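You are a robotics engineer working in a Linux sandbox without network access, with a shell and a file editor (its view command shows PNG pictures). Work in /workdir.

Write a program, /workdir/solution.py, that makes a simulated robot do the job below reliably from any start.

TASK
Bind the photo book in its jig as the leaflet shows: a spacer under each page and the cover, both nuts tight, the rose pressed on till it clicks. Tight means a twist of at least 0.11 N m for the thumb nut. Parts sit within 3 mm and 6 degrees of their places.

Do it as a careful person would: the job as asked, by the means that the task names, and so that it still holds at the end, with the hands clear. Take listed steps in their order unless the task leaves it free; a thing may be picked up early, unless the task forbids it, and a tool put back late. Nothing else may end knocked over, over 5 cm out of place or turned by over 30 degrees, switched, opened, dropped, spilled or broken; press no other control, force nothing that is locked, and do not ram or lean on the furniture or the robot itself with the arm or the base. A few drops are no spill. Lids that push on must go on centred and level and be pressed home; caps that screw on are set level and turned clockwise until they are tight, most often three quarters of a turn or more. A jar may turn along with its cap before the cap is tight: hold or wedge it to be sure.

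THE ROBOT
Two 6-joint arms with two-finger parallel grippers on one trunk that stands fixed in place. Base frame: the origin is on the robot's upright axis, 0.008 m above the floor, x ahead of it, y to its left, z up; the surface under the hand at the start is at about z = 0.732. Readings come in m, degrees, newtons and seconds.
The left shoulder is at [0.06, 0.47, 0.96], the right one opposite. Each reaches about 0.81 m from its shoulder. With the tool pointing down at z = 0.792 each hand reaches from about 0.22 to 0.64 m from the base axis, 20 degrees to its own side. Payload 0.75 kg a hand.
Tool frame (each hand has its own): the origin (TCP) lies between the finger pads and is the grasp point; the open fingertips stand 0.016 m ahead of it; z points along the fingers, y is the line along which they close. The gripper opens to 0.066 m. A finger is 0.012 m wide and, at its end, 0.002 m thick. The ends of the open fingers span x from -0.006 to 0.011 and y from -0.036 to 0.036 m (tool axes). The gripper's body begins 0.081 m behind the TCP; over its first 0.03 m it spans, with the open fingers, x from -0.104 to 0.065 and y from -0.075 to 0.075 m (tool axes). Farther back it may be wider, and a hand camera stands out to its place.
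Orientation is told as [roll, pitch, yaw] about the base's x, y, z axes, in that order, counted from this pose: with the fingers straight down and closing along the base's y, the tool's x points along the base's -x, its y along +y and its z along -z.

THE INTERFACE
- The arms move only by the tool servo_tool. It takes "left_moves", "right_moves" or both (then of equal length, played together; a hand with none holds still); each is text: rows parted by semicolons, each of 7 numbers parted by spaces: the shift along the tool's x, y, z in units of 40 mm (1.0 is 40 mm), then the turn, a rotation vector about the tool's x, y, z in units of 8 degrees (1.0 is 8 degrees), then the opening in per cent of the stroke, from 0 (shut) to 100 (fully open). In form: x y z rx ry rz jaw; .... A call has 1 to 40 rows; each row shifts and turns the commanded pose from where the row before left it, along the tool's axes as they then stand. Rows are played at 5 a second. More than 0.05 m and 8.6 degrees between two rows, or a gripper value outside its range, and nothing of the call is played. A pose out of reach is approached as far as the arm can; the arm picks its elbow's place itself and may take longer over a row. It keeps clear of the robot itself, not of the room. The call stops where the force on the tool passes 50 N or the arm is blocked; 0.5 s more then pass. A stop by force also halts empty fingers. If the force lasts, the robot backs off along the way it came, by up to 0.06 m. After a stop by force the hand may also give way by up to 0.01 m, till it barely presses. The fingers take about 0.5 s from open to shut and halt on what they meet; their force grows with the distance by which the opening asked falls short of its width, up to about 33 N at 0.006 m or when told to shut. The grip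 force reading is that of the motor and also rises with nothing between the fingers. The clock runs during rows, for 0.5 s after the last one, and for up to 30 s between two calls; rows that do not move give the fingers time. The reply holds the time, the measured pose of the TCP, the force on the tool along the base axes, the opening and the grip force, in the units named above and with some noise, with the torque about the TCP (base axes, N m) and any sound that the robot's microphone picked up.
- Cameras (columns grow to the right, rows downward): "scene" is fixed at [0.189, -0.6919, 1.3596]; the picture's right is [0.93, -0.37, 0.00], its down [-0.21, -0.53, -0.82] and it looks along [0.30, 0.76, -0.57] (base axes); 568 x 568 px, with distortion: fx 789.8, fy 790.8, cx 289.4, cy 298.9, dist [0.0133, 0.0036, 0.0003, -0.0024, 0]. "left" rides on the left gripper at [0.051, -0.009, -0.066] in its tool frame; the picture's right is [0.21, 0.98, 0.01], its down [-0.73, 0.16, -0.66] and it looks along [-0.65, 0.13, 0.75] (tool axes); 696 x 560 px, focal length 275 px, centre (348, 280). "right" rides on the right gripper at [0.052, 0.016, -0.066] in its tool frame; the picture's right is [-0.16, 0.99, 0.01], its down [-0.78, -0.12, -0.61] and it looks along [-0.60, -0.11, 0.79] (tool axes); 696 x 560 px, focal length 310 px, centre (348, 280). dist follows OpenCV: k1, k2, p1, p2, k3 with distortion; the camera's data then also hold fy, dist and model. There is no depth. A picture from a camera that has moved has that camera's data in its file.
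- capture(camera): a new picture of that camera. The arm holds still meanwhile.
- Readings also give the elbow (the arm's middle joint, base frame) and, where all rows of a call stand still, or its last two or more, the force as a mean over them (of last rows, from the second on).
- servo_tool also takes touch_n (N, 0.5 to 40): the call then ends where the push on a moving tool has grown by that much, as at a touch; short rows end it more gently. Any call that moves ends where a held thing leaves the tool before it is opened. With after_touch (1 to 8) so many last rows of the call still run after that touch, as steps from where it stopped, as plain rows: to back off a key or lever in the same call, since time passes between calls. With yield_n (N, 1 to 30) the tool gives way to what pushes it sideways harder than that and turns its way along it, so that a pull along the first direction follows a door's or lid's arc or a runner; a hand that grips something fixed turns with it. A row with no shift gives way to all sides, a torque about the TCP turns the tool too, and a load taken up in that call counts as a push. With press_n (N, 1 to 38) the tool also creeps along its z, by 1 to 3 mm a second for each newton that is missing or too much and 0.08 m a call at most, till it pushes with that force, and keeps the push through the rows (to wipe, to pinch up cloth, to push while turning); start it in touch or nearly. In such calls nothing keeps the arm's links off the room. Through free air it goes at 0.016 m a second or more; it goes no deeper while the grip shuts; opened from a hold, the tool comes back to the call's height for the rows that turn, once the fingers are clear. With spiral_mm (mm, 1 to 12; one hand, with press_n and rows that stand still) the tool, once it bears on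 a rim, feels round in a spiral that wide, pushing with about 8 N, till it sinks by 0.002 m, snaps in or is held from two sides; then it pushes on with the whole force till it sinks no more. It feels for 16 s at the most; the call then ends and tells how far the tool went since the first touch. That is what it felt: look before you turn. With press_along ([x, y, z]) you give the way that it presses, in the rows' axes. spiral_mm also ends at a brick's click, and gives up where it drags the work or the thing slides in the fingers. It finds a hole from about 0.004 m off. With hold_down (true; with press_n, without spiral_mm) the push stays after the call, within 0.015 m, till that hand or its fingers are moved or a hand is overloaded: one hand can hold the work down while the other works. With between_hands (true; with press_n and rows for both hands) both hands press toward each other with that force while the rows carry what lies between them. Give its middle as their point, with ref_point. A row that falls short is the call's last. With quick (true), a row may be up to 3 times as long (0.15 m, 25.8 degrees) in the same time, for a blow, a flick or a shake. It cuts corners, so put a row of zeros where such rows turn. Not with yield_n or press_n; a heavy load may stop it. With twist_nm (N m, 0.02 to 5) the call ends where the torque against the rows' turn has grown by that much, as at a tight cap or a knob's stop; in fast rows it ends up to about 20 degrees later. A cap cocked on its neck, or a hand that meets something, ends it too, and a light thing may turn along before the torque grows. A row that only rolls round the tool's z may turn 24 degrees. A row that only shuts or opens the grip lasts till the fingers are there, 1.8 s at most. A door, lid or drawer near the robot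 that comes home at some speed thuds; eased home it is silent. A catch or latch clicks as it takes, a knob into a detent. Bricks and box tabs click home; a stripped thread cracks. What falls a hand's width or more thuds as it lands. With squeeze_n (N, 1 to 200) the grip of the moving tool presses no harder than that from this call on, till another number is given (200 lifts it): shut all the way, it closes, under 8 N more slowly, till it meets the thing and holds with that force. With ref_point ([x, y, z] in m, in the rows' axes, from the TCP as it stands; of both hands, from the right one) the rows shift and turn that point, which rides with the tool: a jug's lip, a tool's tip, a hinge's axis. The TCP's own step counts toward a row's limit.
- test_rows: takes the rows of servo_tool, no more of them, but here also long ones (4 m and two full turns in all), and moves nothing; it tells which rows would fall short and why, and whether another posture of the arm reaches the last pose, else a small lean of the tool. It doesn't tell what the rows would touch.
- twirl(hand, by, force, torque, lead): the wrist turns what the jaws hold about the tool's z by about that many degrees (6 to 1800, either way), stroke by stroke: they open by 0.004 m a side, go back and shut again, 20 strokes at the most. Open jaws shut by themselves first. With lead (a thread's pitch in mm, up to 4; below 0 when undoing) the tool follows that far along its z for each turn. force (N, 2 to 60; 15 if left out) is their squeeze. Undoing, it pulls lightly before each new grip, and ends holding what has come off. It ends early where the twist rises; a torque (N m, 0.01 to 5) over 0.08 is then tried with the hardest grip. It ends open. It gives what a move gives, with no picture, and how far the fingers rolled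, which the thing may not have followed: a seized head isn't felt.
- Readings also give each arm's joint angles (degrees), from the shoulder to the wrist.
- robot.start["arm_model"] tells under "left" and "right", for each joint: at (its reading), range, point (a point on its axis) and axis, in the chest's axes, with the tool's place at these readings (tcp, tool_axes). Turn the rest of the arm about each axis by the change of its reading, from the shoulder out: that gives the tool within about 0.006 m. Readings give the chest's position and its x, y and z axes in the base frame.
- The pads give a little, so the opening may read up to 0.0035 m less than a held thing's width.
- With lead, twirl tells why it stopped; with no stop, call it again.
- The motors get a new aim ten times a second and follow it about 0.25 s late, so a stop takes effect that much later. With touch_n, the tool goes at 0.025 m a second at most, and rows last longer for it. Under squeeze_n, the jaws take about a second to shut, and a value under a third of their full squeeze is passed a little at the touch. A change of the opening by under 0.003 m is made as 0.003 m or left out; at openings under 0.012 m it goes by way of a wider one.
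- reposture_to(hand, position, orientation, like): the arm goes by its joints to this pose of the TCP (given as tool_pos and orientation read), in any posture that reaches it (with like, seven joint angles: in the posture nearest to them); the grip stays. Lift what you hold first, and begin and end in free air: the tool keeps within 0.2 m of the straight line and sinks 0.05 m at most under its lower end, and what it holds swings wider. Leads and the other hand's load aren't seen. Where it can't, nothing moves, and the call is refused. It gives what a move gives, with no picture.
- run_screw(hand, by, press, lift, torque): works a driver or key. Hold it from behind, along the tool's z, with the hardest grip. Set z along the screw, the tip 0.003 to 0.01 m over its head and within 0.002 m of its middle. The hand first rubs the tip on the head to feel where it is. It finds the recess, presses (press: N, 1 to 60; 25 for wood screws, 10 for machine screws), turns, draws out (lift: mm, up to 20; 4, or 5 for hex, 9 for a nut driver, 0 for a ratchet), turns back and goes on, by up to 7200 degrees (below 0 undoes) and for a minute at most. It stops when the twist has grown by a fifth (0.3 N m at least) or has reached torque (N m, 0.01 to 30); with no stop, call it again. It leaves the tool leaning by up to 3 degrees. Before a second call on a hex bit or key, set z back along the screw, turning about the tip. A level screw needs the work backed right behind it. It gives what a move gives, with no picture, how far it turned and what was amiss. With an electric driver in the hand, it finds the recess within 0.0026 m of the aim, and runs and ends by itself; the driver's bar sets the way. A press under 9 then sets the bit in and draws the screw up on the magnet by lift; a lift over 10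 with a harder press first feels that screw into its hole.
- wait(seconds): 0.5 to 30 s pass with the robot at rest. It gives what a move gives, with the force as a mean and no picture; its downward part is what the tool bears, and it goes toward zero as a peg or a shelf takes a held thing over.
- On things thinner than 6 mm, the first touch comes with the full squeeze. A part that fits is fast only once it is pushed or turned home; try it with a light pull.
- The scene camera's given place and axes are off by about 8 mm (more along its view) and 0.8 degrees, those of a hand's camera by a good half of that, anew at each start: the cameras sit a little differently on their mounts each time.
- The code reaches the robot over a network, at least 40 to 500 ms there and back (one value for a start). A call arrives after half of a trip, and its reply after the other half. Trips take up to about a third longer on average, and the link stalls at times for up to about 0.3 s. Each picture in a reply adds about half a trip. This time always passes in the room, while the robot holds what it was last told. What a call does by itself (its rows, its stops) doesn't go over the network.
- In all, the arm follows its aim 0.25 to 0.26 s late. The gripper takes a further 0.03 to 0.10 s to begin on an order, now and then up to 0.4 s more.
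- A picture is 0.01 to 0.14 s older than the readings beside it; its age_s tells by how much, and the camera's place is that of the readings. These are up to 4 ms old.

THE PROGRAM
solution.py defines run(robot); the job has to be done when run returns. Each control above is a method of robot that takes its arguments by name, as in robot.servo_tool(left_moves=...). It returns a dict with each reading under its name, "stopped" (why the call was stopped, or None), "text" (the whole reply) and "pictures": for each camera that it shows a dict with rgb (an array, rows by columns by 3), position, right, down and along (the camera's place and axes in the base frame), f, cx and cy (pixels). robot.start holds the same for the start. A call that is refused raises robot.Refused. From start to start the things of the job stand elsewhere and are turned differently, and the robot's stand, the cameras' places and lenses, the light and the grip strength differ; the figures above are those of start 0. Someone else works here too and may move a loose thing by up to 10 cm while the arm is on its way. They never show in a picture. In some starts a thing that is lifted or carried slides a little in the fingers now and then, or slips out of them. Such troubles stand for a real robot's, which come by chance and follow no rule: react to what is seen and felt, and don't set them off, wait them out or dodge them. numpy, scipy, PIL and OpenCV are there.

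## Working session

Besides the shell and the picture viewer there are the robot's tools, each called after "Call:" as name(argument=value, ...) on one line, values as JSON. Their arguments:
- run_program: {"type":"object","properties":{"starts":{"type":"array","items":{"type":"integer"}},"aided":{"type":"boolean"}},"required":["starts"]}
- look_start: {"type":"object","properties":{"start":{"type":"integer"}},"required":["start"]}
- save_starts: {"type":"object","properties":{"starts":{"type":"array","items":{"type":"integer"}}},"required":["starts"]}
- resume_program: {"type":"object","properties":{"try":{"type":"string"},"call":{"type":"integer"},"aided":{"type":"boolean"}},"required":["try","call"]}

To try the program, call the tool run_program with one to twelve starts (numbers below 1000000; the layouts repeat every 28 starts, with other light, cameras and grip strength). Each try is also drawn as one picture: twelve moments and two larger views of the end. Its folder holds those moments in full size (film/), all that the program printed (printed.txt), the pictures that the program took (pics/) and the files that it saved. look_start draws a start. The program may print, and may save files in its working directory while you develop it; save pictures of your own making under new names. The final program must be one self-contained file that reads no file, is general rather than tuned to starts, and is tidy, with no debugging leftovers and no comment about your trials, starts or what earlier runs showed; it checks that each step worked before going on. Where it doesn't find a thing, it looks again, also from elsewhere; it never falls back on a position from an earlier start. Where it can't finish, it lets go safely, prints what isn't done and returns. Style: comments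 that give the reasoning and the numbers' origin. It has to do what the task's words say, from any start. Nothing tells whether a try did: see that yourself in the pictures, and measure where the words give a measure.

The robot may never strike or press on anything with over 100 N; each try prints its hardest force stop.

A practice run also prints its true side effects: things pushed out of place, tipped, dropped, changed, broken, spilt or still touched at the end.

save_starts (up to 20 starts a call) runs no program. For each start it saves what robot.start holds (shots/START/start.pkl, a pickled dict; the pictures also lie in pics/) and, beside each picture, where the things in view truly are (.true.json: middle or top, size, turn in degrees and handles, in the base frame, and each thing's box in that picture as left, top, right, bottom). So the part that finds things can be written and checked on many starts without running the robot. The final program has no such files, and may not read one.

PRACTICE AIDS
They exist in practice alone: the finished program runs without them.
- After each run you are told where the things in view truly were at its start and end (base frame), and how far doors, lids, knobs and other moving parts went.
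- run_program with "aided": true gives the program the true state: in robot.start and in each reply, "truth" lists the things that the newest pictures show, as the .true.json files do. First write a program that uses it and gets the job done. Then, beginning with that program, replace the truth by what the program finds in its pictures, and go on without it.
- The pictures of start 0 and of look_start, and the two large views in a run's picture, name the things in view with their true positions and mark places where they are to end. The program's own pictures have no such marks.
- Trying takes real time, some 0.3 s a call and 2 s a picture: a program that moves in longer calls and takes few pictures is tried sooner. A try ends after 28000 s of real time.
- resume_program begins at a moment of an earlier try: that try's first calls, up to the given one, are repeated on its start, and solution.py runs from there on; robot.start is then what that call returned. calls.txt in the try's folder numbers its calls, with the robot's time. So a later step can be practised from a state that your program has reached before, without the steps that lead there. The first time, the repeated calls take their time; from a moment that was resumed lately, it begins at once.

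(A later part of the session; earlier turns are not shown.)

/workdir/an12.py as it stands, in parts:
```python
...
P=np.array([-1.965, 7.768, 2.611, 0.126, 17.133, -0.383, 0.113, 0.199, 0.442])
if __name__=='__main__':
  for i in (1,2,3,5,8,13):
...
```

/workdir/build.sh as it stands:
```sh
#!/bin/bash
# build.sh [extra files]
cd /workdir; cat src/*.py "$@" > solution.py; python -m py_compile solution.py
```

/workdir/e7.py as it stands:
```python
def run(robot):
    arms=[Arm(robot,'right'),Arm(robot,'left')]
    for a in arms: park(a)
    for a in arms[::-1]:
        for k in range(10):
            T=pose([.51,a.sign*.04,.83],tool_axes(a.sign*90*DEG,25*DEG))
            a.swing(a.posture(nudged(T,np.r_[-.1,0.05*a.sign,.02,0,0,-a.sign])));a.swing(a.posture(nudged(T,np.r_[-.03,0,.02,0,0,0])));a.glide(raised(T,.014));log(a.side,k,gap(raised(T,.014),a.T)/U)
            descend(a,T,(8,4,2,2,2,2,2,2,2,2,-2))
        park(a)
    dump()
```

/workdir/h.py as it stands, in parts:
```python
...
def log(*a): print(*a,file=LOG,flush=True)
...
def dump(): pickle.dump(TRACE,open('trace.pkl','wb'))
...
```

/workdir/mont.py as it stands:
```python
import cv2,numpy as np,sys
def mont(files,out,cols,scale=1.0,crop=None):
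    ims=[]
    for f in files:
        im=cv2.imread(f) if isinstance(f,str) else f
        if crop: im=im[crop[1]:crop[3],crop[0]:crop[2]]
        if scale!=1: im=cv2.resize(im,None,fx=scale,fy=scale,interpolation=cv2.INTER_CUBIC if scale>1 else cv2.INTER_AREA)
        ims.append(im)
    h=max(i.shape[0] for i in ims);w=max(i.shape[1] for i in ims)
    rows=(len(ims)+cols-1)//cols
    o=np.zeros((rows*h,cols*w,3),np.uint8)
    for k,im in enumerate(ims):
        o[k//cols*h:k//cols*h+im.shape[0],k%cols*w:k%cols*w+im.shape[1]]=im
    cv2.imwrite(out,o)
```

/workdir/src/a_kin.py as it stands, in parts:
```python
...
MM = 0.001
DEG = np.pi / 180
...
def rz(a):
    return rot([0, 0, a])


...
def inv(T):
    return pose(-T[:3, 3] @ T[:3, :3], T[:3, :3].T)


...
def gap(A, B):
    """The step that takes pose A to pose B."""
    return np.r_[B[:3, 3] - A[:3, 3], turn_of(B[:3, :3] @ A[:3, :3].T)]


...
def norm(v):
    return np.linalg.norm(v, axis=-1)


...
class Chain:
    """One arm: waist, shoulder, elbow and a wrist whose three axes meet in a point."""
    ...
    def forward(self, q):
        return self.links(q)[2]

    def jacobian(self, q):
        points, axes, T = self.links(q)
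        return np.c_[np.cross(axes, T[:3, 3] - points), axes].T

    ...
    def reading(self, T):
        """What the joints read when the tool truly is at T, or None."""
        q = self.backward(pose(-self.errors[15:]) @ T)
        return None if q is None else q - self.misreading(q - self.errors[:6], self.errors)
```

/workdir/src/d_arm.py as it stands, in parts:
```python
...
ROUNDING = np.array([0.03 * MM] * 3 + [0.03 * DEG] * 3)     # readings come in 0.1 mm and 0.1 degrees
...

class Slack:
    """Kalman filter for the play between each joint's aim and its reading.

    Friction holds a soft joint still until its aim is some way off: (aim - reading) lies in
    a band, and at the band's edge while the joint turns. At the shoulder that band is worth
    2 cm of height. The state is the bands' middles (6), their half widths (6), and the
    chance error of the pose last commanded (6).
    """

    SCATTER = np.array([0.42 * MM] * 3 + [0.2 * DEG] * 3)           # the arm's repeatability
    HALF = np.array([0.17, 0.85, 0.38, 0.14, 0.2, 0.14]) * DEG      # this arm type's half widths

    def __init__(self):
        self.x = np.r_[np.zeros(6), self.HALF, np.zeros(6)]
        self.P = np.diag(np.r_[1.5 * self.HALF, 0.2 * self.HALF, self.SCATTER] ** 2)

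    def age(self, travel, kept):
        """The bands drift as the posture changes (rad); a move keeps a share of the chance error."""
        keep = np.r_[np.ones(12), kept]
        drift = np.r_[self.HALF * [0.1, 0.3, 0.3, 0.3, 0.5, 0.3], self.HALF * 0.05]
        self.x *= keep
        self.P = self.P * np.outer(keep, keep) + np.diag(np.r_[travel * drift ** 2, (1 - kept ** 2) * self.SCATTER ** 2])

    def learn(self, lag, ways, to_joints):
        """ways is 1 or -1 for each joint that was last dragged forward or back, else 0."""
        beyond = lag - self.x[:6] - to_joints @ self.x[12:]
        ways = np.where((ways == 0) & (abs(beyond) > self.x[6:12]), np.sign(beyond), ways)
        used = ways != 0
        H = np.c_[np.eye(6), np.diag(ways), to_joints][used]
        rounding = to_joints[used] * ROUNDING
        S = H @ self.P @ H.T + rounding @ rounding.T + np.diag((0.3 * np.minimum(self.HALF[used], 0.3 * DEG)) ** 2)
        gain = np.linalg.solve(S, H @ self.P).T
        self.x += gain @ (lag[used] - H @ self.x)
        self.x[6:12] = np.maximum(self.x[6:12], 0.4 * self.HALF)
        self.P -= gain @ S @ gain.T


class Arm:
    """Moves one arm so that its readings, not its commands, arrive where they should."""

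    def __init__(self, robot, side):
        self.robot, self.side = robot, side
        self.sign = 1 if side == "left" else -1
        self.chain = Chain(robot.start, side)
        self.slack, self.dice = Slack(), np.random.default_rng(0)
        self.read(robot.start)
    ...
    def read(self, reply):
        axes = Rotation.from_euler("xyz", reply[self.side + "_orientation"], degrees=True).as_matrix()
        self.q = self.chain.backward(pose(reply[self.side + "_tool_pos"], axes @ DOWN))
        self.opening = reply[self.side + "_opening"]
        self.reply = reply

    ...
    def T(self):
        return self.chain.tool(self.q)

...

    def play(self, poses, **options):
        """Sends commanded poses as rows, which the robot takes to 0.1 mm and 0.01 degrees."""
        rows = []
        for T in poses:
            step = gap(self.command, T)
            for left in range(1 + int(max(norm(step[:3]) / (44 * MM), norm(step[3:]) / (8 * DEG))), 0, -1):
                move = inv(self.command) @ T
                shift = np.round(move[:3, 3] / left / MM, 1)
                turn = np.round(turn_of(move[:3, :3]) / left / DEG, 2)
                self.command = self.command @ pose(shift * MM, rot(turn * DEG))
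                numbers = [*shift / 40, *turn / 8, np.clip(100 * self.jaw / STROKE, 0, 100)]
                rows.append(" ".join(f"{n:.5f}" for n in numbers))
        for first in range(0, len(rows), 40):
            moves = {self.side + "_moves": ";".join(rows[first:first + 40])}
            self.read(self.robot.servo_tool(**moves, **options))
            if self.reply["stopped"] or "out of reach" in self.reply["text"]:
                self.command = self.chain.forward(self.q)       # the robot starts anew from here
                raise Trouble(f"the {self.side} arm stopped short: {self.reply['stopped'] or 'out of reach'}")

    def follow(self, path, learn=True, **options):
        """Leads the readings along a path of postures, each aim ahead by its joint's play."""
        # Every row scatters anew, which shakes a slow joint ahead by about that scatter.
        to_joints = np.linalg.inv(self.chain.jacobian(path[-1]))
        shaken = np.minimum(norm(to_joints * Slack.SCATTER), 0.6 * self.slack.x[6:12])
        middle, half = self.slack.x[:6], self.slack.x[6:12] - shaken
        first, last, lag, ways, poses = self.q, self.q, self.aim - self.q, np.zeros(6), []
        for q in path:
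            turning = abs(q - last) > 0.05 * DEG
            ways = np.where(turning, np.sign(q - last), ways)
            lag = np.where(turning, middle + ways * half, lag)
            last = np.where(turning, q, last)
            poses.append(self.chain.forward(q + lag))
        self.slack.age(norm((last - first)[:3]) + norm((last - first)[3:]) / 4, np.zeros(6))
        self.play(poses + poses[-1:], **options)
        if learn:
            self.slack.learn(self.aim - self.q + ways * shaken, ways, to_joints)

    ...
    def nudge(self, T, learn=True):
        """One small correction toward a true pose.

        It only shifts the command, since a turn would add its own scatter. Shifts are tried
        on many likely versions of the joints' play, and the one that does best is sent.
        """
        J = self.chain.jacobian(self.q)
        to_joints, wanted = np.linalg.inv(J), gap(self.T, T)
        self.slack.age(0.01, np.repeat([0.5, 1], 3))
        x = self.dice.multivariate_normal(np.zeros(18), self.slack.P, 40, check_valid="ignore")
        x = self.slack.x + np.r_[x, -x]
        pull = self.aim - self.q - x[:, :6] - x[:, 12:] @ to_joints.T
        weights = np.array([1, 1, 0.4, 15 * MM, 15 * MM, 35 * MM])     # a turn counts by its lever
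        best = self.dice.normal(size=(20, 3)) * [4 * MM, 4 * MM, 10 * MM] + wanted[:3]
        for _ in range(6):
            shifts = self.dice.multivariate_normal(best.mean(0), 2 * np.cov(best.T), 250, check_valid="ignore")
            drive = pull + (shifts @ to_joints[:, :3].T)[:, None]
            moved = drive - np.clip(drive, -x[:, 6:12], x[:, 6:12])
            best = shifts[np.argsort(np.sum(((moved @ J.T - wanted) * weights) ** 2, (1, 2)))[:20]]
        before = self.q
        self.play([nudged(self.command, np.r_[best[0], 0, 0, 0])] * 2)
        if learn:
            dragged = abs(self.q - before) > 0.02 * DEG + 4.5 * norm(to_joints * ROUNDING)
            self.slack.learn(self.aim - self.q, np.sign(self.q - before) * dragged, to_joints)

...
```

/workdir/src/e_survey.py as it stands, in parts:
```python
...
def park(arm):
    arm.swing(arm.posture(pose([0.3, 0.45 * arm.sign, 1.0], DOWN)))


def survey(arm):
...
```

```bash
cd /workdir && cat > hy3.py <<'E'
from dev import *
st,side=2,'left'
TR=pickle.load(open(f'runs/016_start{st}/trace.pkl','rb'));s0=pickle.load(open(f'shots/{st}/start.pkl','rb'))
c=Chain(s0,side);t=[x for x in TR if x['side']==side][1:]
R=rz(t[5]['q'][0])
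for k in range(30,84):
    x,p=t[k],t[k-1]
    J=c.jacobian(x['q']);F=-np.array(x['reply'][side+'_contact_force']);M=-np.array(x['reply'][side+'_torque']);w=J[3:,3:].T@M;tau=J.T@np.r_[F,np.linalg.solve(J[3:,3:].T,w-J[:3,3:].T@F)]
    f=lambda v:' '.join('%5.2f'%i for i in v)
    print('%2d'%x['n'],'pos',f((c.forward(x['q'])[:3,3]-[.51,.04,.83])@R/MM),'| da',f((x['aim']-p['aim'])[:5]/DEG),'| dq',f((x['q']-p['q'])[:5]/DEG),'| lag',f((x['aim']-x['q'])[:5]/DEG),'| tau',f(tau[[1,2,4]]))
print(t[-3]['x'][:12]/DEG,t[-3]['q']/DEG);print(R.T@J[:3]*DEG/MM)
E
python hy3.py
```

```text
 9 pos -0.23 -1.18 13.30 | da  2.16  6.40 -11.30  0.57  5.36 | dq  1.81  6.39 -11.03  0.36  4.89 | lag  0.25  0.13 -0.31  0.40  0.33 | tau  1.62 -1.24  0.35
 2 pos  0.18  0.26  7.00 | da  0.12  0.79  0.00 -0.18 -0.69 | dq  0.13  0.77 -0.32 -0.01 -0.13 | lag  0.24  0.14  0.02  0.23 -0.22 | tau  2.14 -0.54 -0.36
 2 pos  0.52  0.15  3.80 | da -0.13  0.37 -0.31  0.02 -0.10 | dq -0.02  0.42 -0.22  0.03 -0.09 | lag  0.14  0.09 -0.07  0.22 -0.23 | tau  1.91 -1.16 -0.13
 2 pos -0.58 -0.07  3.50 | da  0.01 -1.21  0.46  0.15  0.70 | dq -0.03 -0.03  0.07  0.07  0.25 | lag  0.17 -1.09  0.32  0.29  0.23 | tau -2.28  0.28  0.37
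 2 pos -0.06  0.08  3.50 | da  0.00  0.34  0.39 -0.14 -0.68 | dq  0.02  0.02 -0.02 -0.05 -0.13 | lag  0.15 -0.78  0.73  0.20 -0.31 | tau -1.07  0.77 -0.38
 2 pos -0.06  0.08  3.50 | da -0.08 -0.05 -0.25  0.08  0.25 | dq  0.00  0.00  0.00  0.00  0.00 | lag  0.06 -0.84  0.48  0.28 -0.06 | tau -1.31  0.64 -0.21
 2 pos -0.06  0.08  3.50 | da  0.03  0.16 -0.18 -0.00  0.03 | dq  0.00  0.00  0.00  0.00  0.00 | lag  0.10 -0.68  0.31  0.27 -0.03 | tau -0.90  0.92 -0.18
 2 pos -0.06  0.08  3.50 | da  0.04  0.04 -0.02 -0.01 -0.01 | dq  0.00  0.00  0.00  0.00  0.00 | lag  0.14 -0.63  0.29  0.26 -0.04 | tau -0.85  0.84 -0.20
 2 pos -0.06  0.08  3.50 | da -0.02  0.05 -0.00 -0.00 -0.05 | dq  0.00  0.00  0.00  0.00  0.00 | lag  0.12 -0.59  0.29  0.25 -0.09 | tau -0.83  0.94 -0.32
 2 pos -0.06  0.08  3.50 | da  0.03  0.06 -0.08 -0.00  0.03 | dq  0.00  0.00  0.00  0.00  0.00 | lag  0.15 -0.53  0.21  0.25 -0.06 | tau -0.44  0.04 -0.01
 2 pos -0.06  0.08  3.50 | da  0.00 -0.11  0.03  0.02  0.08 | dq  0.00  0.00  0.00  0.00  0.00 | lag  0.15 -0.64  0.24  0.27  0.02 | tau -0.44 -0.08 -0.06
 2 pos  0.55 -1.21 -0.10 | da -0.38  0.19  1.46 -0.24 -1.66 | dq -0.18  0.11  0.51  0.02 -1.01 | lag -0.05 -0.57  1.18  0.00 -0.64 | tau  0.40  1.10 -0.38
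16 pos -110.10 -20.69 19.30 | da -0.76 -9.99 12.95 -1.61 19.54 | dq -0.71 -9.27 14.04 -1.73 18.48 | lag -0.10 -1.29  0.09  0.12  0.41 | tau -3.67  0.72  0.35
16 pos -24.63 -18.17 22.00 | da -0.99  2.84 -3.11  1.37 -22.71 | dq -1.08  1.29 -3.02  1.47 -21.92 | lag -0.01  0.27  0.00  0.02 -0.38 | tau  1.50 -0.98 -0.26
 9 pos -1.40  0.18 13.80 | da  2.16  6.66 -11.38  0.56  5.30 | dq  1.98  6.60 -11.06  0.37  5.03 | lag  0.17  0.33 -0.32  0.21 -0.10 | tau  1.74 -1.23  0.33
 2 pos  1.82  0.26  5.90 | da -0.27  1.16 -0.88  0.01 -0.36 | dq -0.02  1.54 -1.47  0.09 -0.02 | lag -0.08 -0.04  0.28  0.13 -0.45 | tau  2.13 -1.00  0.14
 2 pos -0.48  0.13  4.20 | da  0.18 -1.38  0.65  0.10  0.74 | dq -0.02  0.00  0.21  0.10  0.39 | lag  0.12 -1.42  0.71  0.13 -0.10 | tau -3.24  0.60  0.36
 2 pos  0.09  0.70  3.50 | da -0.21  0.57  0.16 -0.09 -0.76 | dq  0.05  0.06  0.06 -0.05 -0.26 | lag -0.14 -0.91  0.82  0.09 -0.59 | tau -0.36  0.32 -0.36
 2 pos  0.02 -0.36  3.50 | da -0.03  0.13 -0.41  0.06  0.24 | dq -0.12 -0.05  0.11  0.04 -0.13 | lag -0.06 -0.72  0.31  0.11 -0.23 | tau  0.04 -0.65  0.09
 2 pos -0.05 -0.42  3.50 | da  0.32  0.20  0.22 -0.15 -0.27 | dq  0.00  0.01 -0.02 -0.02  0.05 | lag  0.26 -0.53  0.54 -0.02 -0.54 | tau  0.79 -1.39 -0.07
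 2 pos  0.02 -0.36  3.50 | da  0.02 -0.06 -0.01  0.01  0.08 | dq  0.01  0.06 -0.11 -0.01  0.09 | lag  0.27 -0.65  0.64  0.00 -0.56 | tau  0.30  0.07 -0.21
 2 pos  0.54 -0.21  3.50 | da -0.24 -0.04  0.02  0.06 -0.07 | dq -0.00 -0.06  0.14 -0.00 -0.30 | lag  0.03 -0.63  0.52  0.06 -0.32 | tau -0.81  0.79 -0.36
 2 pos -0.18 -0.26  3.40 | da  0.20 -0.36 -0.07  0.03  0.47 | dq  0.01  0.01 -0.02 -0.01  0.24 | lag  0.22 -1.00  0.47  0.11 -0.09 | tau -1.70 -0.24  0.35
 2 pos -0.04 -0.28  3.60 | da -0.24  0.37 -0.17  0.02 -0.27 | dq -0.02 -0.04  0.04  0.05 -0.08 | lag -0.00 -0.59  0.26  0.08 -0.29 | tau -0.12 -1.39  0.22
 2 pos -0.04 -0.28  3.60 | da  0.03 -0.07  0.31 -0.05 -0.21 | dq  0.00  0.00  0.00  0.00  0.00 | lag  0.02 -0.66  0.57  0.03 -0.50 | tau  0.06 -0.88  0.06
 2 pos  0.32  0.24 -1.50 | da  0.13  0.33  1.37 -0.37 -1.53 | dq  0.02  0.07  0.92 -0.17 -1.35 | lag  0.13 -0.40  1.02 -0.17 -0.68 | tau  1.24  1.34 -0.34
16 pos -109.75 -21.31 20.10 | da -1.06 -10.30 13.16 -1.60 19.30 | dq -0.87 -9.61 14.32 -1.92 18.11 | lag -0.06 -1.09 -0.13  0.15  0.52 | tau -4.22  0.41  0.05
16 pos -23.76 -17.00 20.90 | da -0.99  2.98 -3.12  1.40 -22.68 | dq -0.84  1.58 -3.10  1.17 -22.01 | lag -0.21  0.31 -0.15  0.39 -0.16 | tau  1.21  0.21 -0.35
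 9 pos  0.04  0.28 12.70 | da  2.14  6.51 -11.29  0.57  5.34 | dq  1.86  6.63 -11.10  0.41  4.81 | lag  0.08  0.20 -0.35  0.55  0.37 | tau  2.27 -1.04  0.38
 2 pos  1.70  0.42  8.40 | da -0.27  0.76 -0.31 -0.02 -0.51 | dq  0.01  0.92 -0.98  0.04  0.21 | lag -0.20  0.04  0.31  0.48 -0.35 | tau  2.44 -0.85  0.32
 2 pos -1.36 -0.04  3.10 | da -0.06 -0.87  1.22 -0.05 -0.35 | dq -0.07  0.10  0.71  0.08 -0.11 | lag -0.20 -0.93  0.83  0.35 -0.58 | tau -0.84  1.08 -0.36
 2 pos  0.32  0.24  2.20 | da  0.28  1.32 -1.04 -0.12 -0.15 | dq  0.03  0.41 -0.61  0.00  0.04 | lag  0.06 -0.03  0.39  0.22 -0.77 | tau  2.06 -1.07 -0.23
 2 pos  0.32  0.24  2.20 | da -0.03 -0.90 -0.01  0.19  0.83 | dq  0.00  0.00  0.00  0.00  0.00 | lag  0.03 -0.93  0.39  0.41  0.06 | tau -1.85  0.95  0.37
 2 pos -1.14  0.01  1.80 | da  0.01 -0.05 -0.08  0.02  0.12 | dq  0.00 -0.01  0.05 -0.01  0.38 | lag  0.03 -0.96  0.26  0.44 -0.20 | tau -1.27 -0.30  0.15
 2 pos  0.10  0.20  2.20 | da -0.14  0.54  0.07 -0.08 -0.62 | dq  0.01 -0.00 -0.02 -0.03 -0.34 | lag -0.12 -0.42  0.35  0.38 -0.48 | tau  0.09 -0.61 -0.32
 2 pos -0.86 -0.03  1.90 | da  0.17 -0.41  0.01  0.04  0.43 | dq -0.01 -0.05  0.13 -0.03  0.15 | lag  0.06 -0.78  0.23  0.45 -0.20 | tau -1.21 -0.60  0.20
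 2 pos -0.56  0.07  2.00 | da -0.04  0.51 -0.05 -0.08 -0.45 | dq -0.01 -0.00 -0.02  0.06 -0.07 | lag  0.03 -0.26  0.20  0.31 -0.57 | tau  0.69 -0.44 -0.34
 2 pos -0.56  0.07  2.00 | da  0.01 -0.20  0.19 -0.00  0.00 | dq  0.00  0.00  0.00  0.00  0.00 | lag  0.04 -0.46  0.39  0.30 -0.57 | tau  0.61 -0.18 -0.29
 2 pos -0.06  0.08  2.30 | da  0.02  0.03  0.05 -0.02 -0.07 | dq  0.00 -0.00 -0.03 -0.04 -0.11 | lag  0.05 -0.43  0.47  0.32 -0.53 | tau  0.38 -0.13 -0.35
 2 pos  0.30 -0.40 -0.70 | da -0.31 -0.17  1.14 -0.12 -1.01 | dq -0.09  0.04  0.54 -0.03 -0.88 | lag -0.17 -0.64  1.07  0.23 -0.66 | tau -0.02  0.92 -0.35
16 pos -108.86 -20.50 20.10 | da -0.80 -10.05 13.21 -1.69 19.23 | dq -0.81 -9.19 13.65 -1.57 18.56 | lag -0.16 -1.50  0.63  0.11  0.01 | tau -4.64  0.34  0.37
16 pos -25.42 -18.78 19.20 | da -1.01  2.88 -2.98  1.39 -22.75 | dq -1.11  1.27 -2.30  1.19 -22.34 | lag -0.06  0.11 -0.04  0.30 -0.40 | tau  2.25 -0.38 -0.39
10 pos -0.19  1.24 15.60 | da  2.17  6.43 -11.33  0.57  5.25 | dq  2.12  6.50 -11.74  0.51  5.40 | lag -0.01  0.04  0.37  0.36 -0.55 | tau  1.82 -1.26  0.35
 2 pos  0.82  0.25  7.70 | da -0.34  1.05 -0.51 -0.03 -0.63 | dq -0.10  1.11 -0.66  0.01 -0.17 | lag -0.25 -0.01  0.52  0.33 -1.02 | tau  2.62 -0.83 -0.28
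 2 pos  0.49  1.01  4.30 | da  0.01 -0.81  1.24 -0.09 -0.40 | dq  0.03  0.12  0.40  0.03 -0.50 | lag -0.27 -0.94  1.36  0.20 -0.92 | tau -0.97  0.73 -0.37
 2 pos  0.01 -1.00  2.70 | da -0.08  0.11  0.12 -0.03 -0.24 | dq -0.19  0.01  0.29 -0.04 -0.32 | lag -0.15 -0.84  1.18  0.21 -0.85 | tau -0.13  1.17 -0.38
 2 pos -0.48  0.13  2.10 | da  0.42  0.23 -0.47 -0.05  0.37 | dq  0.09 -0.07  0.22  0.06 -0.07 | lag  0.18 -0.54  0.50  0.10 -0.40 | tau -0.71  0.76 -0.19
 2 pos  0.76  0.33  2.20 | da -0.26  0.35  0.10 -0.03 -0.51 | dq  0.01  0.02 -0.00 -0.04 -0.37 | lag -0.08 -0.21  0.59  0.11 -0.54 | tau  0.51  0.66 -0.35
 2 pos -0.32  0.26  2.10 | da -0.02 -0.27 -0.39  0.14  0.61 | dq -0.00 -0.01 -0.02  0.06  0.35 | lag -0.10 -0.47  0.22  0.19 -0.28 | tau -0.09 -0.68  0.35
 2 pos -0.18  0.24  2.10 | da -0.09  0.13  0.42 -0.09 -0.54 | dq -0.00  0.04 -0.08  0.01  0.04 | lag -0.19 -0.38  0.73  0.09 -0.86 | tau  0.42  0.32 -0.37
 2 pos -0.18  0.24  2.10 | da  0.21 -0.05  0.01 -0.04  0.11 | dq  0.00  0.00  0.00  0.00  0.00 | lag  0.02 -0.43  0.73  0.05 -0.75 | tau  0.28 -1.21  0.25
 2 pos -0.18  0.24  2.10 | da  0.04  0.04 -0.04 -0.01  0.01 | dq  0.00  0.00  0.00  0.00  0.00 | lag  0.05 -0.39  0.69  0.04 -0.73 | tau  1.16 -0.74  0.04
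 2 pos -0.18  0.24  2.10 | da  0.03  0.04  0.02 -0.02 -0.04 | dq  0.00  0.00  0.00  0.00  0.00 | lag  0.08 -0.35  0.71  0.02 -0.77 | tau  1.17 -0.63 -0.20
 2 pos -0.26  0.18 -3.10 | da  0.02  0.11  1.30 -0.30 -1.29 | dq  0.00 -0.01  1.14 -0.35 -1.46 | lag  0.11 -0.23  0.86  0.07 -0.60 | tau  1.11  1.08 -0.35
[ 0.04 -0.71  0.25  0.13 -0.21  0.07  0.2   0.99  0.54  0.21  0.26  0.21] [ -37.54   53.99   50.19  -22.25   62.33 -119.64]
[[  1.16  -2.32  -4.54  -0.31  -3.35  -0.  ]
 [ 10.8   -0.    -0.     2.81  -0.65   0.  ]
 [  0.   -10.8   -5.94  -1.12  -0.71  -0.  ]]
```

```bash
cd /workdir && python - <<'E'
import re,numpy as np
np.set_printoptions(suppress=True,precision=2,linewidth=200)
L=[np.array(re.search(r'\[(.*)\]',l).group(1).split(),float) for l in open('runs/016_start2/log.txt')]
L=np.array(L).reshape(2,10,12,6)
for s in L:
    print('mean');print(s.mean(0).T);print('2d rms',np.sqrt((s[...,:2]**2).sum(-1).mean(0)));print(np.linalg.norm(s[:,-1,:2],axis=1),s[:,-1,2],s[:,-1,5])
E
```

```text
mean
[[-0.53  0.58 -0.11  0.03 -0.13  0.14 -0.16 -0.02 -0.23 -0.2  -0.07  0.09]
 [-0.14 -0.18  0.25  0.07 -0.09  0.24 -0.05 -0.05  0.09  0.1  -0.03 -0.17]
 [-0.22 -0.75 -0.73  0.38  0.25 -0.1  -0.08 -0.01  0.09  0.14  0.4   0.21]
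 [ 0.05  0.12  0.28  0.32  0.32  0.33  0.34  0.33  0.37  0.37  0.35  0.31]
 [ 0.19  0.09  0.28  0.35  0.37  0.36  0.39  0.35  0.41  0.43  0.42  0.25]
 [-0.03  0.04  0.11  0.07  0.09  0.11  0.11  0.11  0.08  0.08  0.09  0.13]]
2d rms [1.4  1.15 0.87 0.66 0.67 0.82 0.62 0.54 0.49 0.54 0.29 0.69]
[0.36 0.36 1.33 0.4  0.5  0.32 0.2  1.25 0.45 0.58] [-1.5 -0.2  1.9  0.5  1.3 -1.1 -0.1  2.  -0.1 -0.6] [ 0.35  0.25  0.26 -0.2   0.13 -0.1   0.07  0.14  0.17  0.19]
mean
[[-0.84  0.24  0.25  0.22 -0.25  0.11 -0.09 -0.3  -0.07 -0.13 -0.11  0.56]
 [ 0.46  0.22  0.48 -0.19  0.19 -0.11 -0.03 -0.19 -0.16 -0.1  -0.17  0.01]
 [ 0.58 -1.06  1.05  0.57  0.44  0.38  0.18 -0.08  0.24  0.17  0.18 -0.28]
 [-0.04 -0.15 -0.13 -0.17 -0.17 -0.16 -0.19 -0.24 -0.21 -0.22 -0.23 -0.19]
 [ 0.18  0.18  0.13  0.15  0.15  0.14  0.19  0.25  0.25  0.24  0.24  0.13]
 [ 0.06 -0.07 -0.11 -0.19 -0.12 -0.13 -0.09 -0.11 -0.1  -0.1  -0.09 -0.12]]
2d rms [1.36 0.94 0.82 0.9  0.85 0.57 0.42 0.67 0.42 0.56 0.52 0.78]
[1.04 1.08 0.98 0.14 0.36 0.41 0.61 0.2  0.89 1.12] [ 1.6 -1.3  0.9 -0.9  2.   0.9 -0.9 -2.3 -1.3 -1.5] [-0.16  0.01 -0.23 -0.17 -0.32  0.09  0.15 -0.18 -0.26 -0.15]
```

```bash
cd /workdir && cat > hy4.py <<'E'
from dev import *
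np.set_printoptions(precision=3)
for side in('left','right'):
    st=2
    TR=pickle.load(open(f'runs/016_start{st}/trace.pkl','rb'));s0=pickle.load(open(f'shots/{st}/start.pkl','rb'))
    c=Chain(s0,side);t=[x for x in TR if x['side']==side][1:]
    R=rz(t[5]['q'][0]);X=[];Y=[];TT=[];AL=[]
    def tau(x):
        J=c.jacobian(x['q']);F=-np.array(x['reply'][side+'_contact_force']);M=-np.array(x['reply'][side+'_torque']);w=J[3:,3:].T@M;return J.T@np.r_[F,np.linalg.solve(J[3:,3:].T,w-J[:3,3:].T@F)]
    for x,p in zip(t[1:],t):
        if x['n']!=2 or p['n']!=2: continue
        J=c.jacobian(x['q']);dl=(x['aim']-x['q'])-(p['aim']-p['q']);Y.append(R.T@J[3:]@dl/DEG);X.append(tau(x)-tau(p));TT.append(np.r_[tau(x),(x['q']-p['q'])/DEG]);AL.append(dl/DEG)
    X,Y,TT,AL=map(np.array,(X,Y,TT,AL));B=np.linalg.lstsq(X,Y,rcond=None)[0];print(side,t[5]['q']/DEG);print(B.T,'\n',R.T@J[3:],Y.std(0),(Y-X@B).std(0))
    for j in range(6):
        th=[.05,.15,.25,.12,.2,.15][j];u,d=TT[TT[:,6+j]>th,j],TT[TT[:,6+j]<-th,j];print(j,len(u),len(d),np.median(u),np.std(u),np.median(d),np.std(d))
E
python hy4.py 2>/dev/null
```

```text
left [ -37.551   53.571   50.968  -22.312   61.373 -119.59 ]
[[-0.018  0.005 -0.001  0.577 -0.012 -0.044]
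 [-0.043  0.135  0.153 -0.455  0.258 -0.683]
 [-0.007  0.007 -0.002  0.005  0.061  0.051]] 
 [[ 0.     0.     0.     0.968 -0.095  0.249]
 [ 0.     1.     1.    -0.     0.926 -0.334]
 [ 1.     0.     0.    -0.252 -0.366 -0.909]] [0.054 0.21  0.093] [0.037 0.135 0.09 ]
0 7 9 0.07957906680068616 0.22993115094300465 -0.23162807496925053 0.2433706121709589
1 15 0 1.8815966119541847 0.21752113318662314 nan nan
2 14 10 1.0821243636038405 0.19500861024350993 -1.1776732102370964 0.15044578717859244
3 0 5 nan nan -0.12684029073156933 0.011800471032448594
4 14 22 0.34799178402795894 0.09068925574903736 -0.35266171293126 0.037126491135169346
5 11 10 -0.03036232649050452 0.015464987467723935 0.023053308603123428 0.025896285532961444
right [ 37.467  54.029  50.083  22.11   62.396 119.844]
[[ 0.004 -0.002 -0.003  0.347 -0.01   0.239]
 [ 0.015  0.124  0.186  0.257  0.252 -0.535]
 [-0.02  -0.017  0.001  0.263  0.063  0.003]] 
 [[ 0.     0.001  0.001  0.967  0.098  0.248]
 [ 0.     1.     1.    -0.001  0.924  0.336]
 [ 1.     0.     0.    -0.254  0.369 -0.908]] [0.05  0.184 0.081] [0.042 0.131 0.075]
0 9 11 0.1546577606947418 0.21951394790817974 -0.1580220732678328 0.3089755610226906
1 12 2 2.009942418323437 0.2856380171517993 0.6974307340826972 0.07024449586401016
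2 14 9 1.2516524956693968 0.19495011677974833 -1.3671498382815876 0.1735928093574568
3 9 1 0.1076924366605535 0.02429555118820781 -0.13861958370312016 0.0
4 8 19 0.2657876004008946 0.03905683963798873 -0.26585118071007763 0.08082480764207474
5 4 15 -0.04069198449499698 0.010756237816895092 0.041541204234785606 0.028171298216726145
```

```bash
cd /workdir && cat > kf.py <<'E'
from dev import *
from scipy.optimize import minimize
np.set_printoptions(precision=3)
def load(run,st,side):
    TR=pickle.load(open(f'runs/{run}_start{st}/trace.pkl','rb'));c=Chain(pickle.load(open(f'shots/{st}/start.pkl','rb')),side);o=[]
    t=[x for x in TR if x['side']==side]
    for x,p in zip(t[1:],t):
        J=c.jacobian(x['q']);F=-np.array(x['reply'][side+'_contact_force']);M=-np.array(x['reply'][side+'_torque']);w=J[3:,3:].T@M
        o.append(dict(J=J,Ji=np.linalg.inv(J),tau=J.T@np.r_[F,np.linalg.solve(J[3:,3:].T,w-J[:3,3:].T@F)],lag=x['aim']-x['q'],dq=x['q']-p['q'],turn=norm(gap(x['cmd'],p['cmd'])[3:])>1e-6,still=norm(gap(x['cmd'],p['cmd']))<1e-9,n=x['n'],R=rz(x['q'][0]),x=p['x']))
    return o
D=[load('016',2,s) for s in('left','right')];D2=[load('015',st,s) for st in (2,5) for s in('left','right')]
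def filt(d,p,out=None):
    soft=np.exp(p[:4])*DEG;sp,sr=np.exp(p[4])*MM,np.exp(p[5])*DEG;rho=p[6];R=np.diag((np.exp(p[7:11])*DEG)**2);S6=np.repeat([sp,sr],3)
    x=np.zeros(12);P=np.diag(np.r_[np.ones(6)*DEG,S6]**2);ll=0
    for e in d:
        k=np.repeat([1 if e['still'] else rho,(p[11] if e['n']==2 else 0) if e['turn'] else 1-np.exp(p[12])],3);kk=np.r_[np.ones(6),k];tr=norm(e['dq'][:3])+norm(e['dq'][3:])/4
        x=x*kk;P=P*np.outer(kk,kk)+np.diag(np.r_[tr*(np.exp(p[[13,13,14,15,16,16]])*DEG)**2,(1-k**2)*S6**2])
        H=np.c_[np.eye(6),e['Ji']][1:5];rd=e['Ji'][1:5]*ROUNDING;S=H@P@H.T+R+rd@rd.T;r=e['lag'][1:5]-soft*e['tau'][1:5]-H@x
        K=np.linalg.solve(S,H@P).T;ll+=r@np.linalg.solve(S,r)+np.linalg.slogdet(S/DEG**2)[1]-2*np.log(soft/DEG).sum()*p0flag;x=x+K@r;P=P-K@S@K.T
    return ll
if __name__=='__main__':
  for d in D+D2:
    # slope of tau on aim for stuck joints
    o=[]
    for j in (1,2,3,4):
        A=np.array([[(e['lag'][j]-p['lag'][j])/DEG,e['tau'][j]-p['tau'][j]] for e,p in zip(d[1:],d) if e['n']==2 and abs(e['dq'][j])<[0,.07,.12,.05,.07][j]*DEG])
        o+=[len(A),A[:,0]@A[:,1]/(A[:,0]@A[:,0]),A[:,1]@A[:,1]/(A[:,0]@A[:,1])]
    print(np.array(o))
  for p0flag in (0,1):
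    p=np.r_[np.log([.3,.25,.7,.6,.4,.2]),.5,np.log([.07,.05,.02,.02]),.5,-4,np.log([.3,.2,.05,.1])]
    r=minimize(lambda p:sum(filt(d,p) for d in D),p,method='L-BFGS-B',bounds=[(-6,1)]*6+[(0,.95)]+[(-6,1)]*4+[(0,.95),(-8,-.1)]+[(-5,1)]*4,options=dict(maxiter=40));p=r.x;print(r.fun,np.exp(p[:6]),p[6],np.exp(p[7:11]),p[11],np.exp(p[12:]))
E
python kf.py
```

```text
[72.     3.23   4.266 61.     2.213  4.601 72.     0.653  0.936 43.     1.021  1.584]
[72.     3.05   4.886 68.     2.326  3.98  71.     0.697  1.133 52.     0.879  2.595]
[101.      1.781  26.418  78.      0.346 150.201  70.     -0.043 -42.1    47.     -0.108 -92.857]
[ 95.      1.896  25.187  75.      1.056  52.763  72.     -0.084 -11.762  44.     -0.225 -41.456]
[101.      2.162  14.578  78.      1.241  36.593  90.     -0.017 -29.45   62.     -0.524 -11.717]
[ 110.       3.336   12.356   92.       2.193   21.451   86.      -0.073  -10.7     70.       0.005 1253.815]
-3510.4028115163096 [0.264 0.325 1.098 0.58  0.444 0.159] 0.43296954537183996 [0.101 0.057 0.01  0.044] 0.5 [0.005 0.043 0.089 0.128 0.196]
-2244.7478551633303 [0.303 0.453 1.77  0.849 0.559 0.169] 0.4747694190328158 [0.11  0.095 0.036 0.053] 0.5 [0.008 0.029 0.083 0.082 0.056]
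```

```bash
cd /workdir && cat > kf2.py <<'E'
from kf import *
rng=np.random.default_rng(0);N=rng.normal(size=(300,3));N=np.r_[N,-N]
def run(d,soft,h0,off1=-1.1,f1=3.3):
    soft=np.array(soft)*DEG;S6=np.repeat([.44*MM,.17*DEG],3);R=np.diag((np.array([.1,.06,.015,.045])*DEG)**2);rho=.45
    x=np.zeros(12);P=np.diag(np.r_[np.ones(6)*DEG,S6]**2);E=[];T=np.array([e['tau'] for e in d])
    fr=np.r_[f1,np.percentile(abs(T[:,2:5]),[72,85,70],axis=0).diagonal()];half=np.r_[h0*DEG,fr*soft,.14*DEG];off=np.r_[off1,0,0,0]
    for e in d:
        k=np.repeat([1 if e['still'] else rho,0 if e['turn'] else .995],3);kk=np.r_[np.ones(6),k];tr=norm(e['dq'][:3])+norm(e['dq'][3:])/4
        x=x*kk;P=P*np.outer(kk,kk)+np.diag(np.r_[tr*(np.array([.01,.05,.09,.05,.1,.02])*DEG)**2,(1-k**2)*S6**2])
        if not e['turn']:
            o=[]
            for m,h,n in ((x[:6],half,x[6:]),(e['x'][:6],e['x'][6:12],e['x'][12:]*np.repeat([.5,1],3))):
                dr=e['lag']+e['dq']-m-e['Ji']@n-N@e['Ji'][:,:3].T*.39*MM;o.append((e['J']@(e['dq']-(dr-np.clip(dr,-h,h)).mean(0)))[:3]@e['R']/MM)
            E.append(np.r_[o[0],o[1],norm((e['J']@e['dq'])[:3])/MM])
        H=np.c_[np.eye(6),e['Ji']][1:5];rd=e['Ji'][1:5]*ROUNDING;S=H@P@H.T+R+rd@rd.T;r=e['lag'][1:5]-soft*(e['tau'][1:5]-off)-H@x
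        K=np.linalg.solve(S,H@P).T;x=x+K@r;P=P-K@S@K.T
    return np.array(E)
for soft in ([.264,.325,1.1,.58],[.28,.38,1.3,.7],[.3,.45,1.7,.85]):
  for h0 in (.08,.12,.16):
    E=np.vstack([run(d,soft,h0) for d in D]);b=E[:,6]>2;print(soft,h0,np.sqrt((E[:,:6]**2).mean(0)),np.sqrt((E[b,:6]**2).mean(0)),E[b,:3].mean(0))
E
python kf2.py
```

```text
[0.264, 0.325, 1.1, 0.58] 0.08 [0.435 0.868 0.781 0.594 0.463 1.2  ] [0.512 0.927 0.994 0.746 0.673 1.537] [ 0.05   0.023 -0.099]
[0.264, 0.325, 1.1, 0.58] 0.12 [0.428 0.632 0.781 0.594 0.463 1.2  ] [0.506 0.723 0.994 0.746 0.673 1.537] [ 0.062  0.008 -0.099]
[0.264, 0.325, 1.1, 0.58] 0.16 [0.424 0.501 0.781 0.594 0.463 1.2  ] [0.503 0.651 0.994 0.746 0.673 1.537] [ 0.069 -0.009 -0.099]
[0.28, 0.38, 1.3, 0.7] 0.08 [0.417 0.866 0.733 0.594 0.463 1.2  ] [0.515 0.926 1.005 0.746 0.673 1.537] [ 0.025  0.039 -0.287]
[0.28, 0.38, 1.3, 0.7] 0.12 [0.409 0.63  0.733 0.594 0.463 1.2  ] [0.508 0.721 1.005 0.746 0.673 1.537] [ 0.036  0.022 -0.287]
[0.28, 0.38, 1.3, 0.7] 0.16 [0.404 0.499 0.733 0.594 0.463 1.2  ] [0.505 0.647 1.005 0.746 0.673 1.537] [ 0.044  0.002 -0.287]
[0.3, 0.45, 1.7, 0.85] 0.08 [0.456 0.863 0.77  0.594 0.463 1.2  ] [0.604 0.926 1.164 0.746 0.673 1.537] [-0.016  0.07  -0.523]
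[0.3, 0.45, 1.7, 0.85] 0.12 [0.447 0.628 0.77  0.594 0.463 1.2  ] [0.597 0.719 1.164 0.746 0.673 1.537] [-0.005  0.047 -0.523]
[0.3, 0.45, 1.7, 0.85] 0.16 [0.442 0.498 0.77  0.594 0.463 1.2  ] [0.595 0.643 1.164 0.746 0.673 1.537] [ 0.002  0.022 -0.523]
```

```bash
cd /workdir && python - <<'E'
s=open('src/d_arm.py').read()
a=s.index('class Slack:');b=s.index('class Arm:')
s=s[:a]+'''class Slack:
    """Kalman filter for the play between each joint's aim and its reading.

    Friction holds a soft joint still until its aim is some way off: (aim - reading) lies in
    a band, and at the band's edge while the joint turns. At the shoulder that band is worth
    2 cm of height. A motor's torque tells where in the band its joint stands. The state is
    the bands' middles, their half widths, the chance error of the pose last commanded, and
    the places in the bands where the torques read zero, six numbers each.
    """

    # Figures of this type of arm, from sweeping each joint to and fro.
    SCATTER = np.array([0.44 * MM] * 3 + [0.18 * DEG] * 3)          # its repeatability
    HALF = np.array([0.16, 0.88, 0.38, 0.14, 0.2, 0.14]) * DEG
    SOFT = np.array([0, 0.27, 0.35, 1.2, 0.64, 0]) * DEG            # per N m
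    TORQUE_DOUBT = np.array([9, 0.1, 0.06, 0.02, 0.045, 9]) * DEG   # waist and roll drown in noise

    def __init__(self):
        self.x = np.r_[np.zeros(6), self.HALF, np.zeros(12)]
        self.P = np.diag(np.r_[1.5 * self.HALF, 0.2 * self.HALF, self.SCATTER, 0.3 * self.HALF] ** 2)

    def age(self, travel, kept):
        """The bands drift as the posture changes (rad); a move keeps a share of the chance error."""
        keep = np.r_[np.ones(12), kept, np.ones(6)]
        drift = np.r_[self.HALF * [0.1, 0.3, 0.3, 0.3, 0.5, 0.3], self.HALF * 0.05, np.zeros(6), self.HALF * 0.05]
        fresh = travel * drift ** 2 + (1 - keep ** 2) * np.tile(self.SCATTER, 4) ** 2
        self.x *= keep
        self.P = self.P * np.outer(keep, keep) + np.diag(fresh)

    def learn(self, lag, ways, torques, to_joints):
        """ways is 1 or -1 for each joint that was last dragged forward or back, else 0."""
        one, none = np.eye(6), np.zeros((6, 6))
        rounding = (to_joints * ROUNDING) @ (to_joints * ROUNDING).T
        self.weigh(np.c_[one, none, to_joints, one], lag - self.SOFT * torques, rounding + np.diag(self.TORQUE_DOUBT ** 2))
        place = (lag - self.x[:6] - to_joints @ self.x[12:18]) / self.x[6:12]
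        ways = np.where(abs(place) > 1, np.sign(place), ways)
        used = (ways * place > 0.6) | ((ways != 0) & (self.SOFT == 0))
        doubt = rounding + np.diag((0.3 * np.minimum(self.HALF, 0.3 * DEG)) ** 2)
        self.weigh(np.c_[one, np.diag(ways), to_joints, none][used], lag[used], doubt[used][:, used])
        self.x[6:12] = np.maximum(self.x[6:12], 0.4 * self.HALF)

    def weigh(self, H, measured, doubt):
        S = H @ self.P @ H.T + doubt
        gain = np.linalg.solve(S, H @ self.P).T
        self.x += gain @ (measured - H @ self.x)
        self.P -= gain @ S @ gain.T


'''+s[b:]
s=s.replace('''    def play(self, poses''','''    def torques(self):
        """The motors' torques. The torque reading shows the wrist's; the force then gives the rest."""
        J = self.chain.jacobian(self.q)
        force, wrist = -np.array(self.reply[self.side + "_contact_force"]), -J[3:, 3:].T @ self.reply[self.side + "_torque"]
        return J.T @ np.r_[force, np.linalg.solve(J[3:, 3:].T, wrist - J[:3, 3:].T @ force)]

    def play(self, poses''')
s=s.replace("self.slack.learn(self.aim - self.q + ways * shaken, ways, to_joints)","self.slack.learn(self.aim - self.q, ways * (Slack.SOFT > 0), self.torques(), to_joints)")
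s=s.replace("np.sign(self.q - before) * dragged, to_joints)","np.sign(self.q - before) * dragged, self.torques(), to_joints)")
s=s.replace("np.repeat([0.5, 1], 3)","np.repeat([0.45, 0.995], 3)").replace("np.zeros(18), self.slack.P","np.zeros(24), self.slack.P").replace("x[:, 12:] @","x[:, 12:18] @")
open('src/d_arm.py','w').write(s)
E
cat > st7.py <<'E'
import re,numpy as np,sys,glob
np.set_printoptions(suppress=True,precision=2,linewidth=200)
for f in sorted(glob.glob(f'runs/{sys.argv[1]}*/log.txt')):
  L=[np.array(re.search(r'\[(.*)\]',l).group(1).split(),float) for l in open(f)]
  for s in np.array(L).reshape(2,10,-1,6):
    print('2d rms',np.sqrt((s[...,:2]**2).sum(-1).mean(0)),'z',np.sqrt((s[...,2]**2).mean(0)));print('   ',np.linalg.norm(s[:,-1,:2],axis=1),s[:,-1].mean(0),s[:,-1].std(0))
E
./build.sh h.py e7.py
```

```text
(no output)
```

Call:
run_program(starts=[2,7], aided=true)

```text
start 2: the program ran to its end; ended at 468 s after 284 calls; force stops 0; side effects: none; picture: runs/017_start2/film.png
truly, at the start (base frame, m): spacer strip middle [0.345, 0.152, 0.761], turned 8.0 degrees; book page middle [0.372, 0.276, 0.763], turned -98.0 degrees; spacer strip middle [0.349, 0.126, 0.761], turned 17.0 degrees; book page middle [0.498, -0.132, 0.763], turned -76.0 degrees; spacer strip middle [0.365, 0.074, 0.761], turned -3.0 degrees; book page middle [0.461, 0.256, 0.763], turned -114.0 degrees; spacer strip middle [0.36, 0.03, 0.761], turned -4.0 degrees; book page middle [0.341, -0.194, 0.763], turned 114.0 degrees; spacer strip middle [0.373, -0.039, 0.76], turned 8.0 degrees; book cover middle [0.421, -0.155, 0.763], turned -71.0 degrees; thumb nut middle [0.578, 0.013, 0.755], turned 68.0 degrees; thumb nut middle [0.575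, -0.077, 0.755], turned 86.0 degrees; rose button middle [0.597, 0.146, 0.757], turned 83.0 degrees; board rest middle [0.422, -0.166, 0.754], turned 113.0 degrees; board rest middle [0.344, 0.043, 0.754], turned 1.0 degrees; pink mailer left inner wall middle [0.384, -0.285, 0.75], turned to -0.0 degrees (shut 90.0, open 0.0)
truly, at the end (base frame, m): spacer strip middle [0.345, 0.152, 0.761], turned 8.0 degrees; book page middle [0.372, 0.276, 0.763], turned -98.0 degrees; spacer strip middle [0.349, 0.126, 0.761], turned 17.0 degrees; book page middle [0.498, -0.132, 0.763], turned -76.0 degrees; spacer strip middle [0.365, 0.074, 0.761], turned -3.0 degrees; book page middle [0.461, 0.256, 0.763], turned -114.0 degrees; spacer strip middle [0.36, 0.03, 0.761], turned -4.0 degrees; book page middle [0.341, -0.194, 0.763], turned 114.0 degrees; spacer strip middle [0.373, -0.039, 0.76], turned 8.0 degrees; book cover middle [0.421, -0.155, 0.763], turned -71.0 degrees; thumb nut middle [0.578, 0.013, 0.755], turned 68.0 degrees; thumb nut middle [0.575, -0.077, 0.755], turned 86.0 degrees; rose button middle [0.597, 0.146, 0.757], turned 83.0 degrees; shop counter middle [0.372, 0.447, 0.764], turned -92.0 degrees; pink mailer front wall middle [0.293, -0.456, 0.75], turned to 0.0 degrees (shut 90.0, open 0.0); dress form middle [0.363, 0.38, 0.765], turned -56.0 degrees
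truly, parts that move: pink mailer left inner wall turns from 90 (shut) to 0 (open) degrees: -0 at the start, -0 to -0 on the way, -0 at the end; pink mailer front wall turns from 90 (shut) to 0 (open) degrees: 0 at the start, 0 to 0 on the way, 0 at the end; pink mailer left front ear turns from 90 (shut) to 0 (open) degrees: -0 at the start, -0 to -0 on the way, -0 at the end

start 7: the program ran to its end; ended at 445 s after 284 calls; force stops 0; side effects: none; picture: runs/017_start7/film.png
truly, at the start (base frame, m): spacer strip middle [0.306, 0.159, 0.757], turned -4.0 degrees; book page middle [0.487, 0.262, 0.757], turned 74.0 degrees; spacer strip middle [0.31, 0.102, 0.757], turned 16.0 degrees; book page middle [0.394, -0.121, 0.757], turned -70.0 degrees; spacer strip middle [0.32, 0.073, 0.757], turned 14.0 degrees; book page middle [0.478, -0.103, 0.757], turned 93.0 degrees; spacer strip middle [0.33, 0.028, 0.757], turned 12.0 degrees; book page middle [0.4, 0.261, 0.757], turned 72.0 degrees; spacer strip middle [0.328, -0.015, 0.757], turned 12.0 degrees; book cover middle [0.575, 0.253, 0.758], turned -86.0 degrees; thumb nut middle [0.416, 0.085, 0.75], turned -78.0 degrees; thumb nut middle [0.602, 0.022, 0.75], turned 170.0 degrees; rose button middle [0.47, -0.023, 0.752], turned -4.0 degrees; board rest middle [0.439, -0.113, 0.749], turned -77.0 degrees; board rest middle [0.322, 0.059, 0.75], turned 21.0 degrees; pink mailer left inner wall middle [0.281, -0.296, 0.746], turned to -0.0 degrees (shut 90.0, open 0.0)
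truly, at the end (base frame, m): spacer strip middle [0.306, 0.159, 0.757], turned -4.0 degrees; book page middle [0.487, 0.262, 0.757], turned 74.0 degrees; spacer strip middle [0.31, 0.102, 0.757], turned 16.0 degrees; book page middle [0.394, -0.121, 0.757], turned -70.0 degrees; spacer strip middle [0.32, 0.073, 0.757], turned 14.0 degrees; book page middle [0.478, -0.103, 0.757], turned 93.0 degrees; spacer strip middle [0.33, 0.028, 0.757], turned 12.0 degrees; book page middle [0.4, 0.261, 0.757], turned 72.0 degrees; spacer strip middle [0.328, -0.015, 0.757], turned 12.0 degrees; book cover middle [0.575, 0.253, 0.758], turned -86.0 degrees; thumb nut middle [0.416, 0.085, 0.75], turned -78.0 degrees; thumb nut middle [0.602, 0.022, 0.75], turned 170.0 degrees; rose button middle [0.47, -0.023, 0.752], turned -4.0 degrees; shop counter middle [0.277, 0.483, 0.762], turned -69.0 degrees; dress form middle [0.305, 0.38, 0.76], turned -59.0 degrees; chimney middle [0.379, 0.485, 0.76], turned -101.0 degrees
truly, parts that move: pink mailer left inner wall turns from 90 (shut) to 0 (open) degrees: -0 at the start, -0 to -0 on the way, -0 at the end; pink mailer front wall turns from 90 (shut) to 0 (open) degrees: 0 at the start, 0 to 0 on the way, 0 at the end; pink mailer left front ear turns from 90 (shut) to 0 (open) degrees: -0 at the start, -0 to -0 on the way, -0 at the end
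```

```bash
cd /workdir && python st7.py 017
```

```text
2d rms [1.36 1.   0.72 0.63 0.55 0.42 0.37 0.36 0.38 0.39 0.37 0.81] z [1.31 1.23 0.97 1.17 1.03 0.91 0.62 0.58 0.58 0.54 0.58 0.86]
    [0.4  1.7  0.92 0.99 0.1  0.1  0.5  0.5  0.42 0.98] [ 0.39 -0.28 -0.1   0.27  0.2   0.08] [0.54 0.36 0.85 0.25 0.36 0.11]
2d rms [1.3  0.88 0.88 0.43 0.32 0.37 0.35 0.35 0.25 0.39 0.41 0.54] z [1.65 1.12 0.95 1.05 0.91 0.72 0.69 0.65 0.65 0.65 0.61 1.07]
    [0.1  0.58 0.63 0.41 0.32 0.36 0.54 0.2  0.99 0.67] [ 0.08  0.11  0.4  -0.17  0.07 -0.18] [0.36 0.38 0.99 0.23 0.29 0.19]
2d rms [1.44 0.74 0.56 0.5  0.39 0.37 0.25 0.29 0.29 0.29 0.34 0.52] z [2.   1.36 0.85 1.4  0.73 0.72 0.64 0.56 0.58 0.59 0.58 0.9 ]
    [0.22 0.61 0.95 0.22 0.1  0.3  0.14 0.67 0.61 0.64] [ 0.09  0.09  0.24  0.05 -0.06  0.02] [0.46 0.2  0.87 0.23 0.23 0.12]
2d rms [1.39 0.75 0.72 0.53 0.51 0.45 0.42 0.41 0.37 0.53 0.36 0.48] z [1.5  1.08 0.96 1.06 1.02 1.07 1.04 1.04 0.73 0.81 0.99 0.97]
    [0.5  0.14 0.1  1.03 0.45 0.54 0.22 0.54 0.14 0.32] [-0.14 -0.15  0.04 -0.21  0.22 -0.04] [0.31 0.3  0.96 0.19 0.24 0.07]
```

```bash
cd /workdir && cat > e5.py <<'E'
import pickle
def run(robot):
    arms=[Arm(robot,'right'),Arm(robot,'left')];park(arms[1]);V=survey(arms[0])+survey(arms[1])
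    pickle.dump(([a.chain.__dict__ for a in arms],[dict(v.__dict__,field=None,chain=int(v.chain is arms[1].chain)) for v in V]),open('views.pkl','wb'))
E
./build.sh e5.py; df -h /workdir | tail -1; du -sh runs
```

```text
/dev/vda        252G  2.4G   79G   3% /
804M	runs
```

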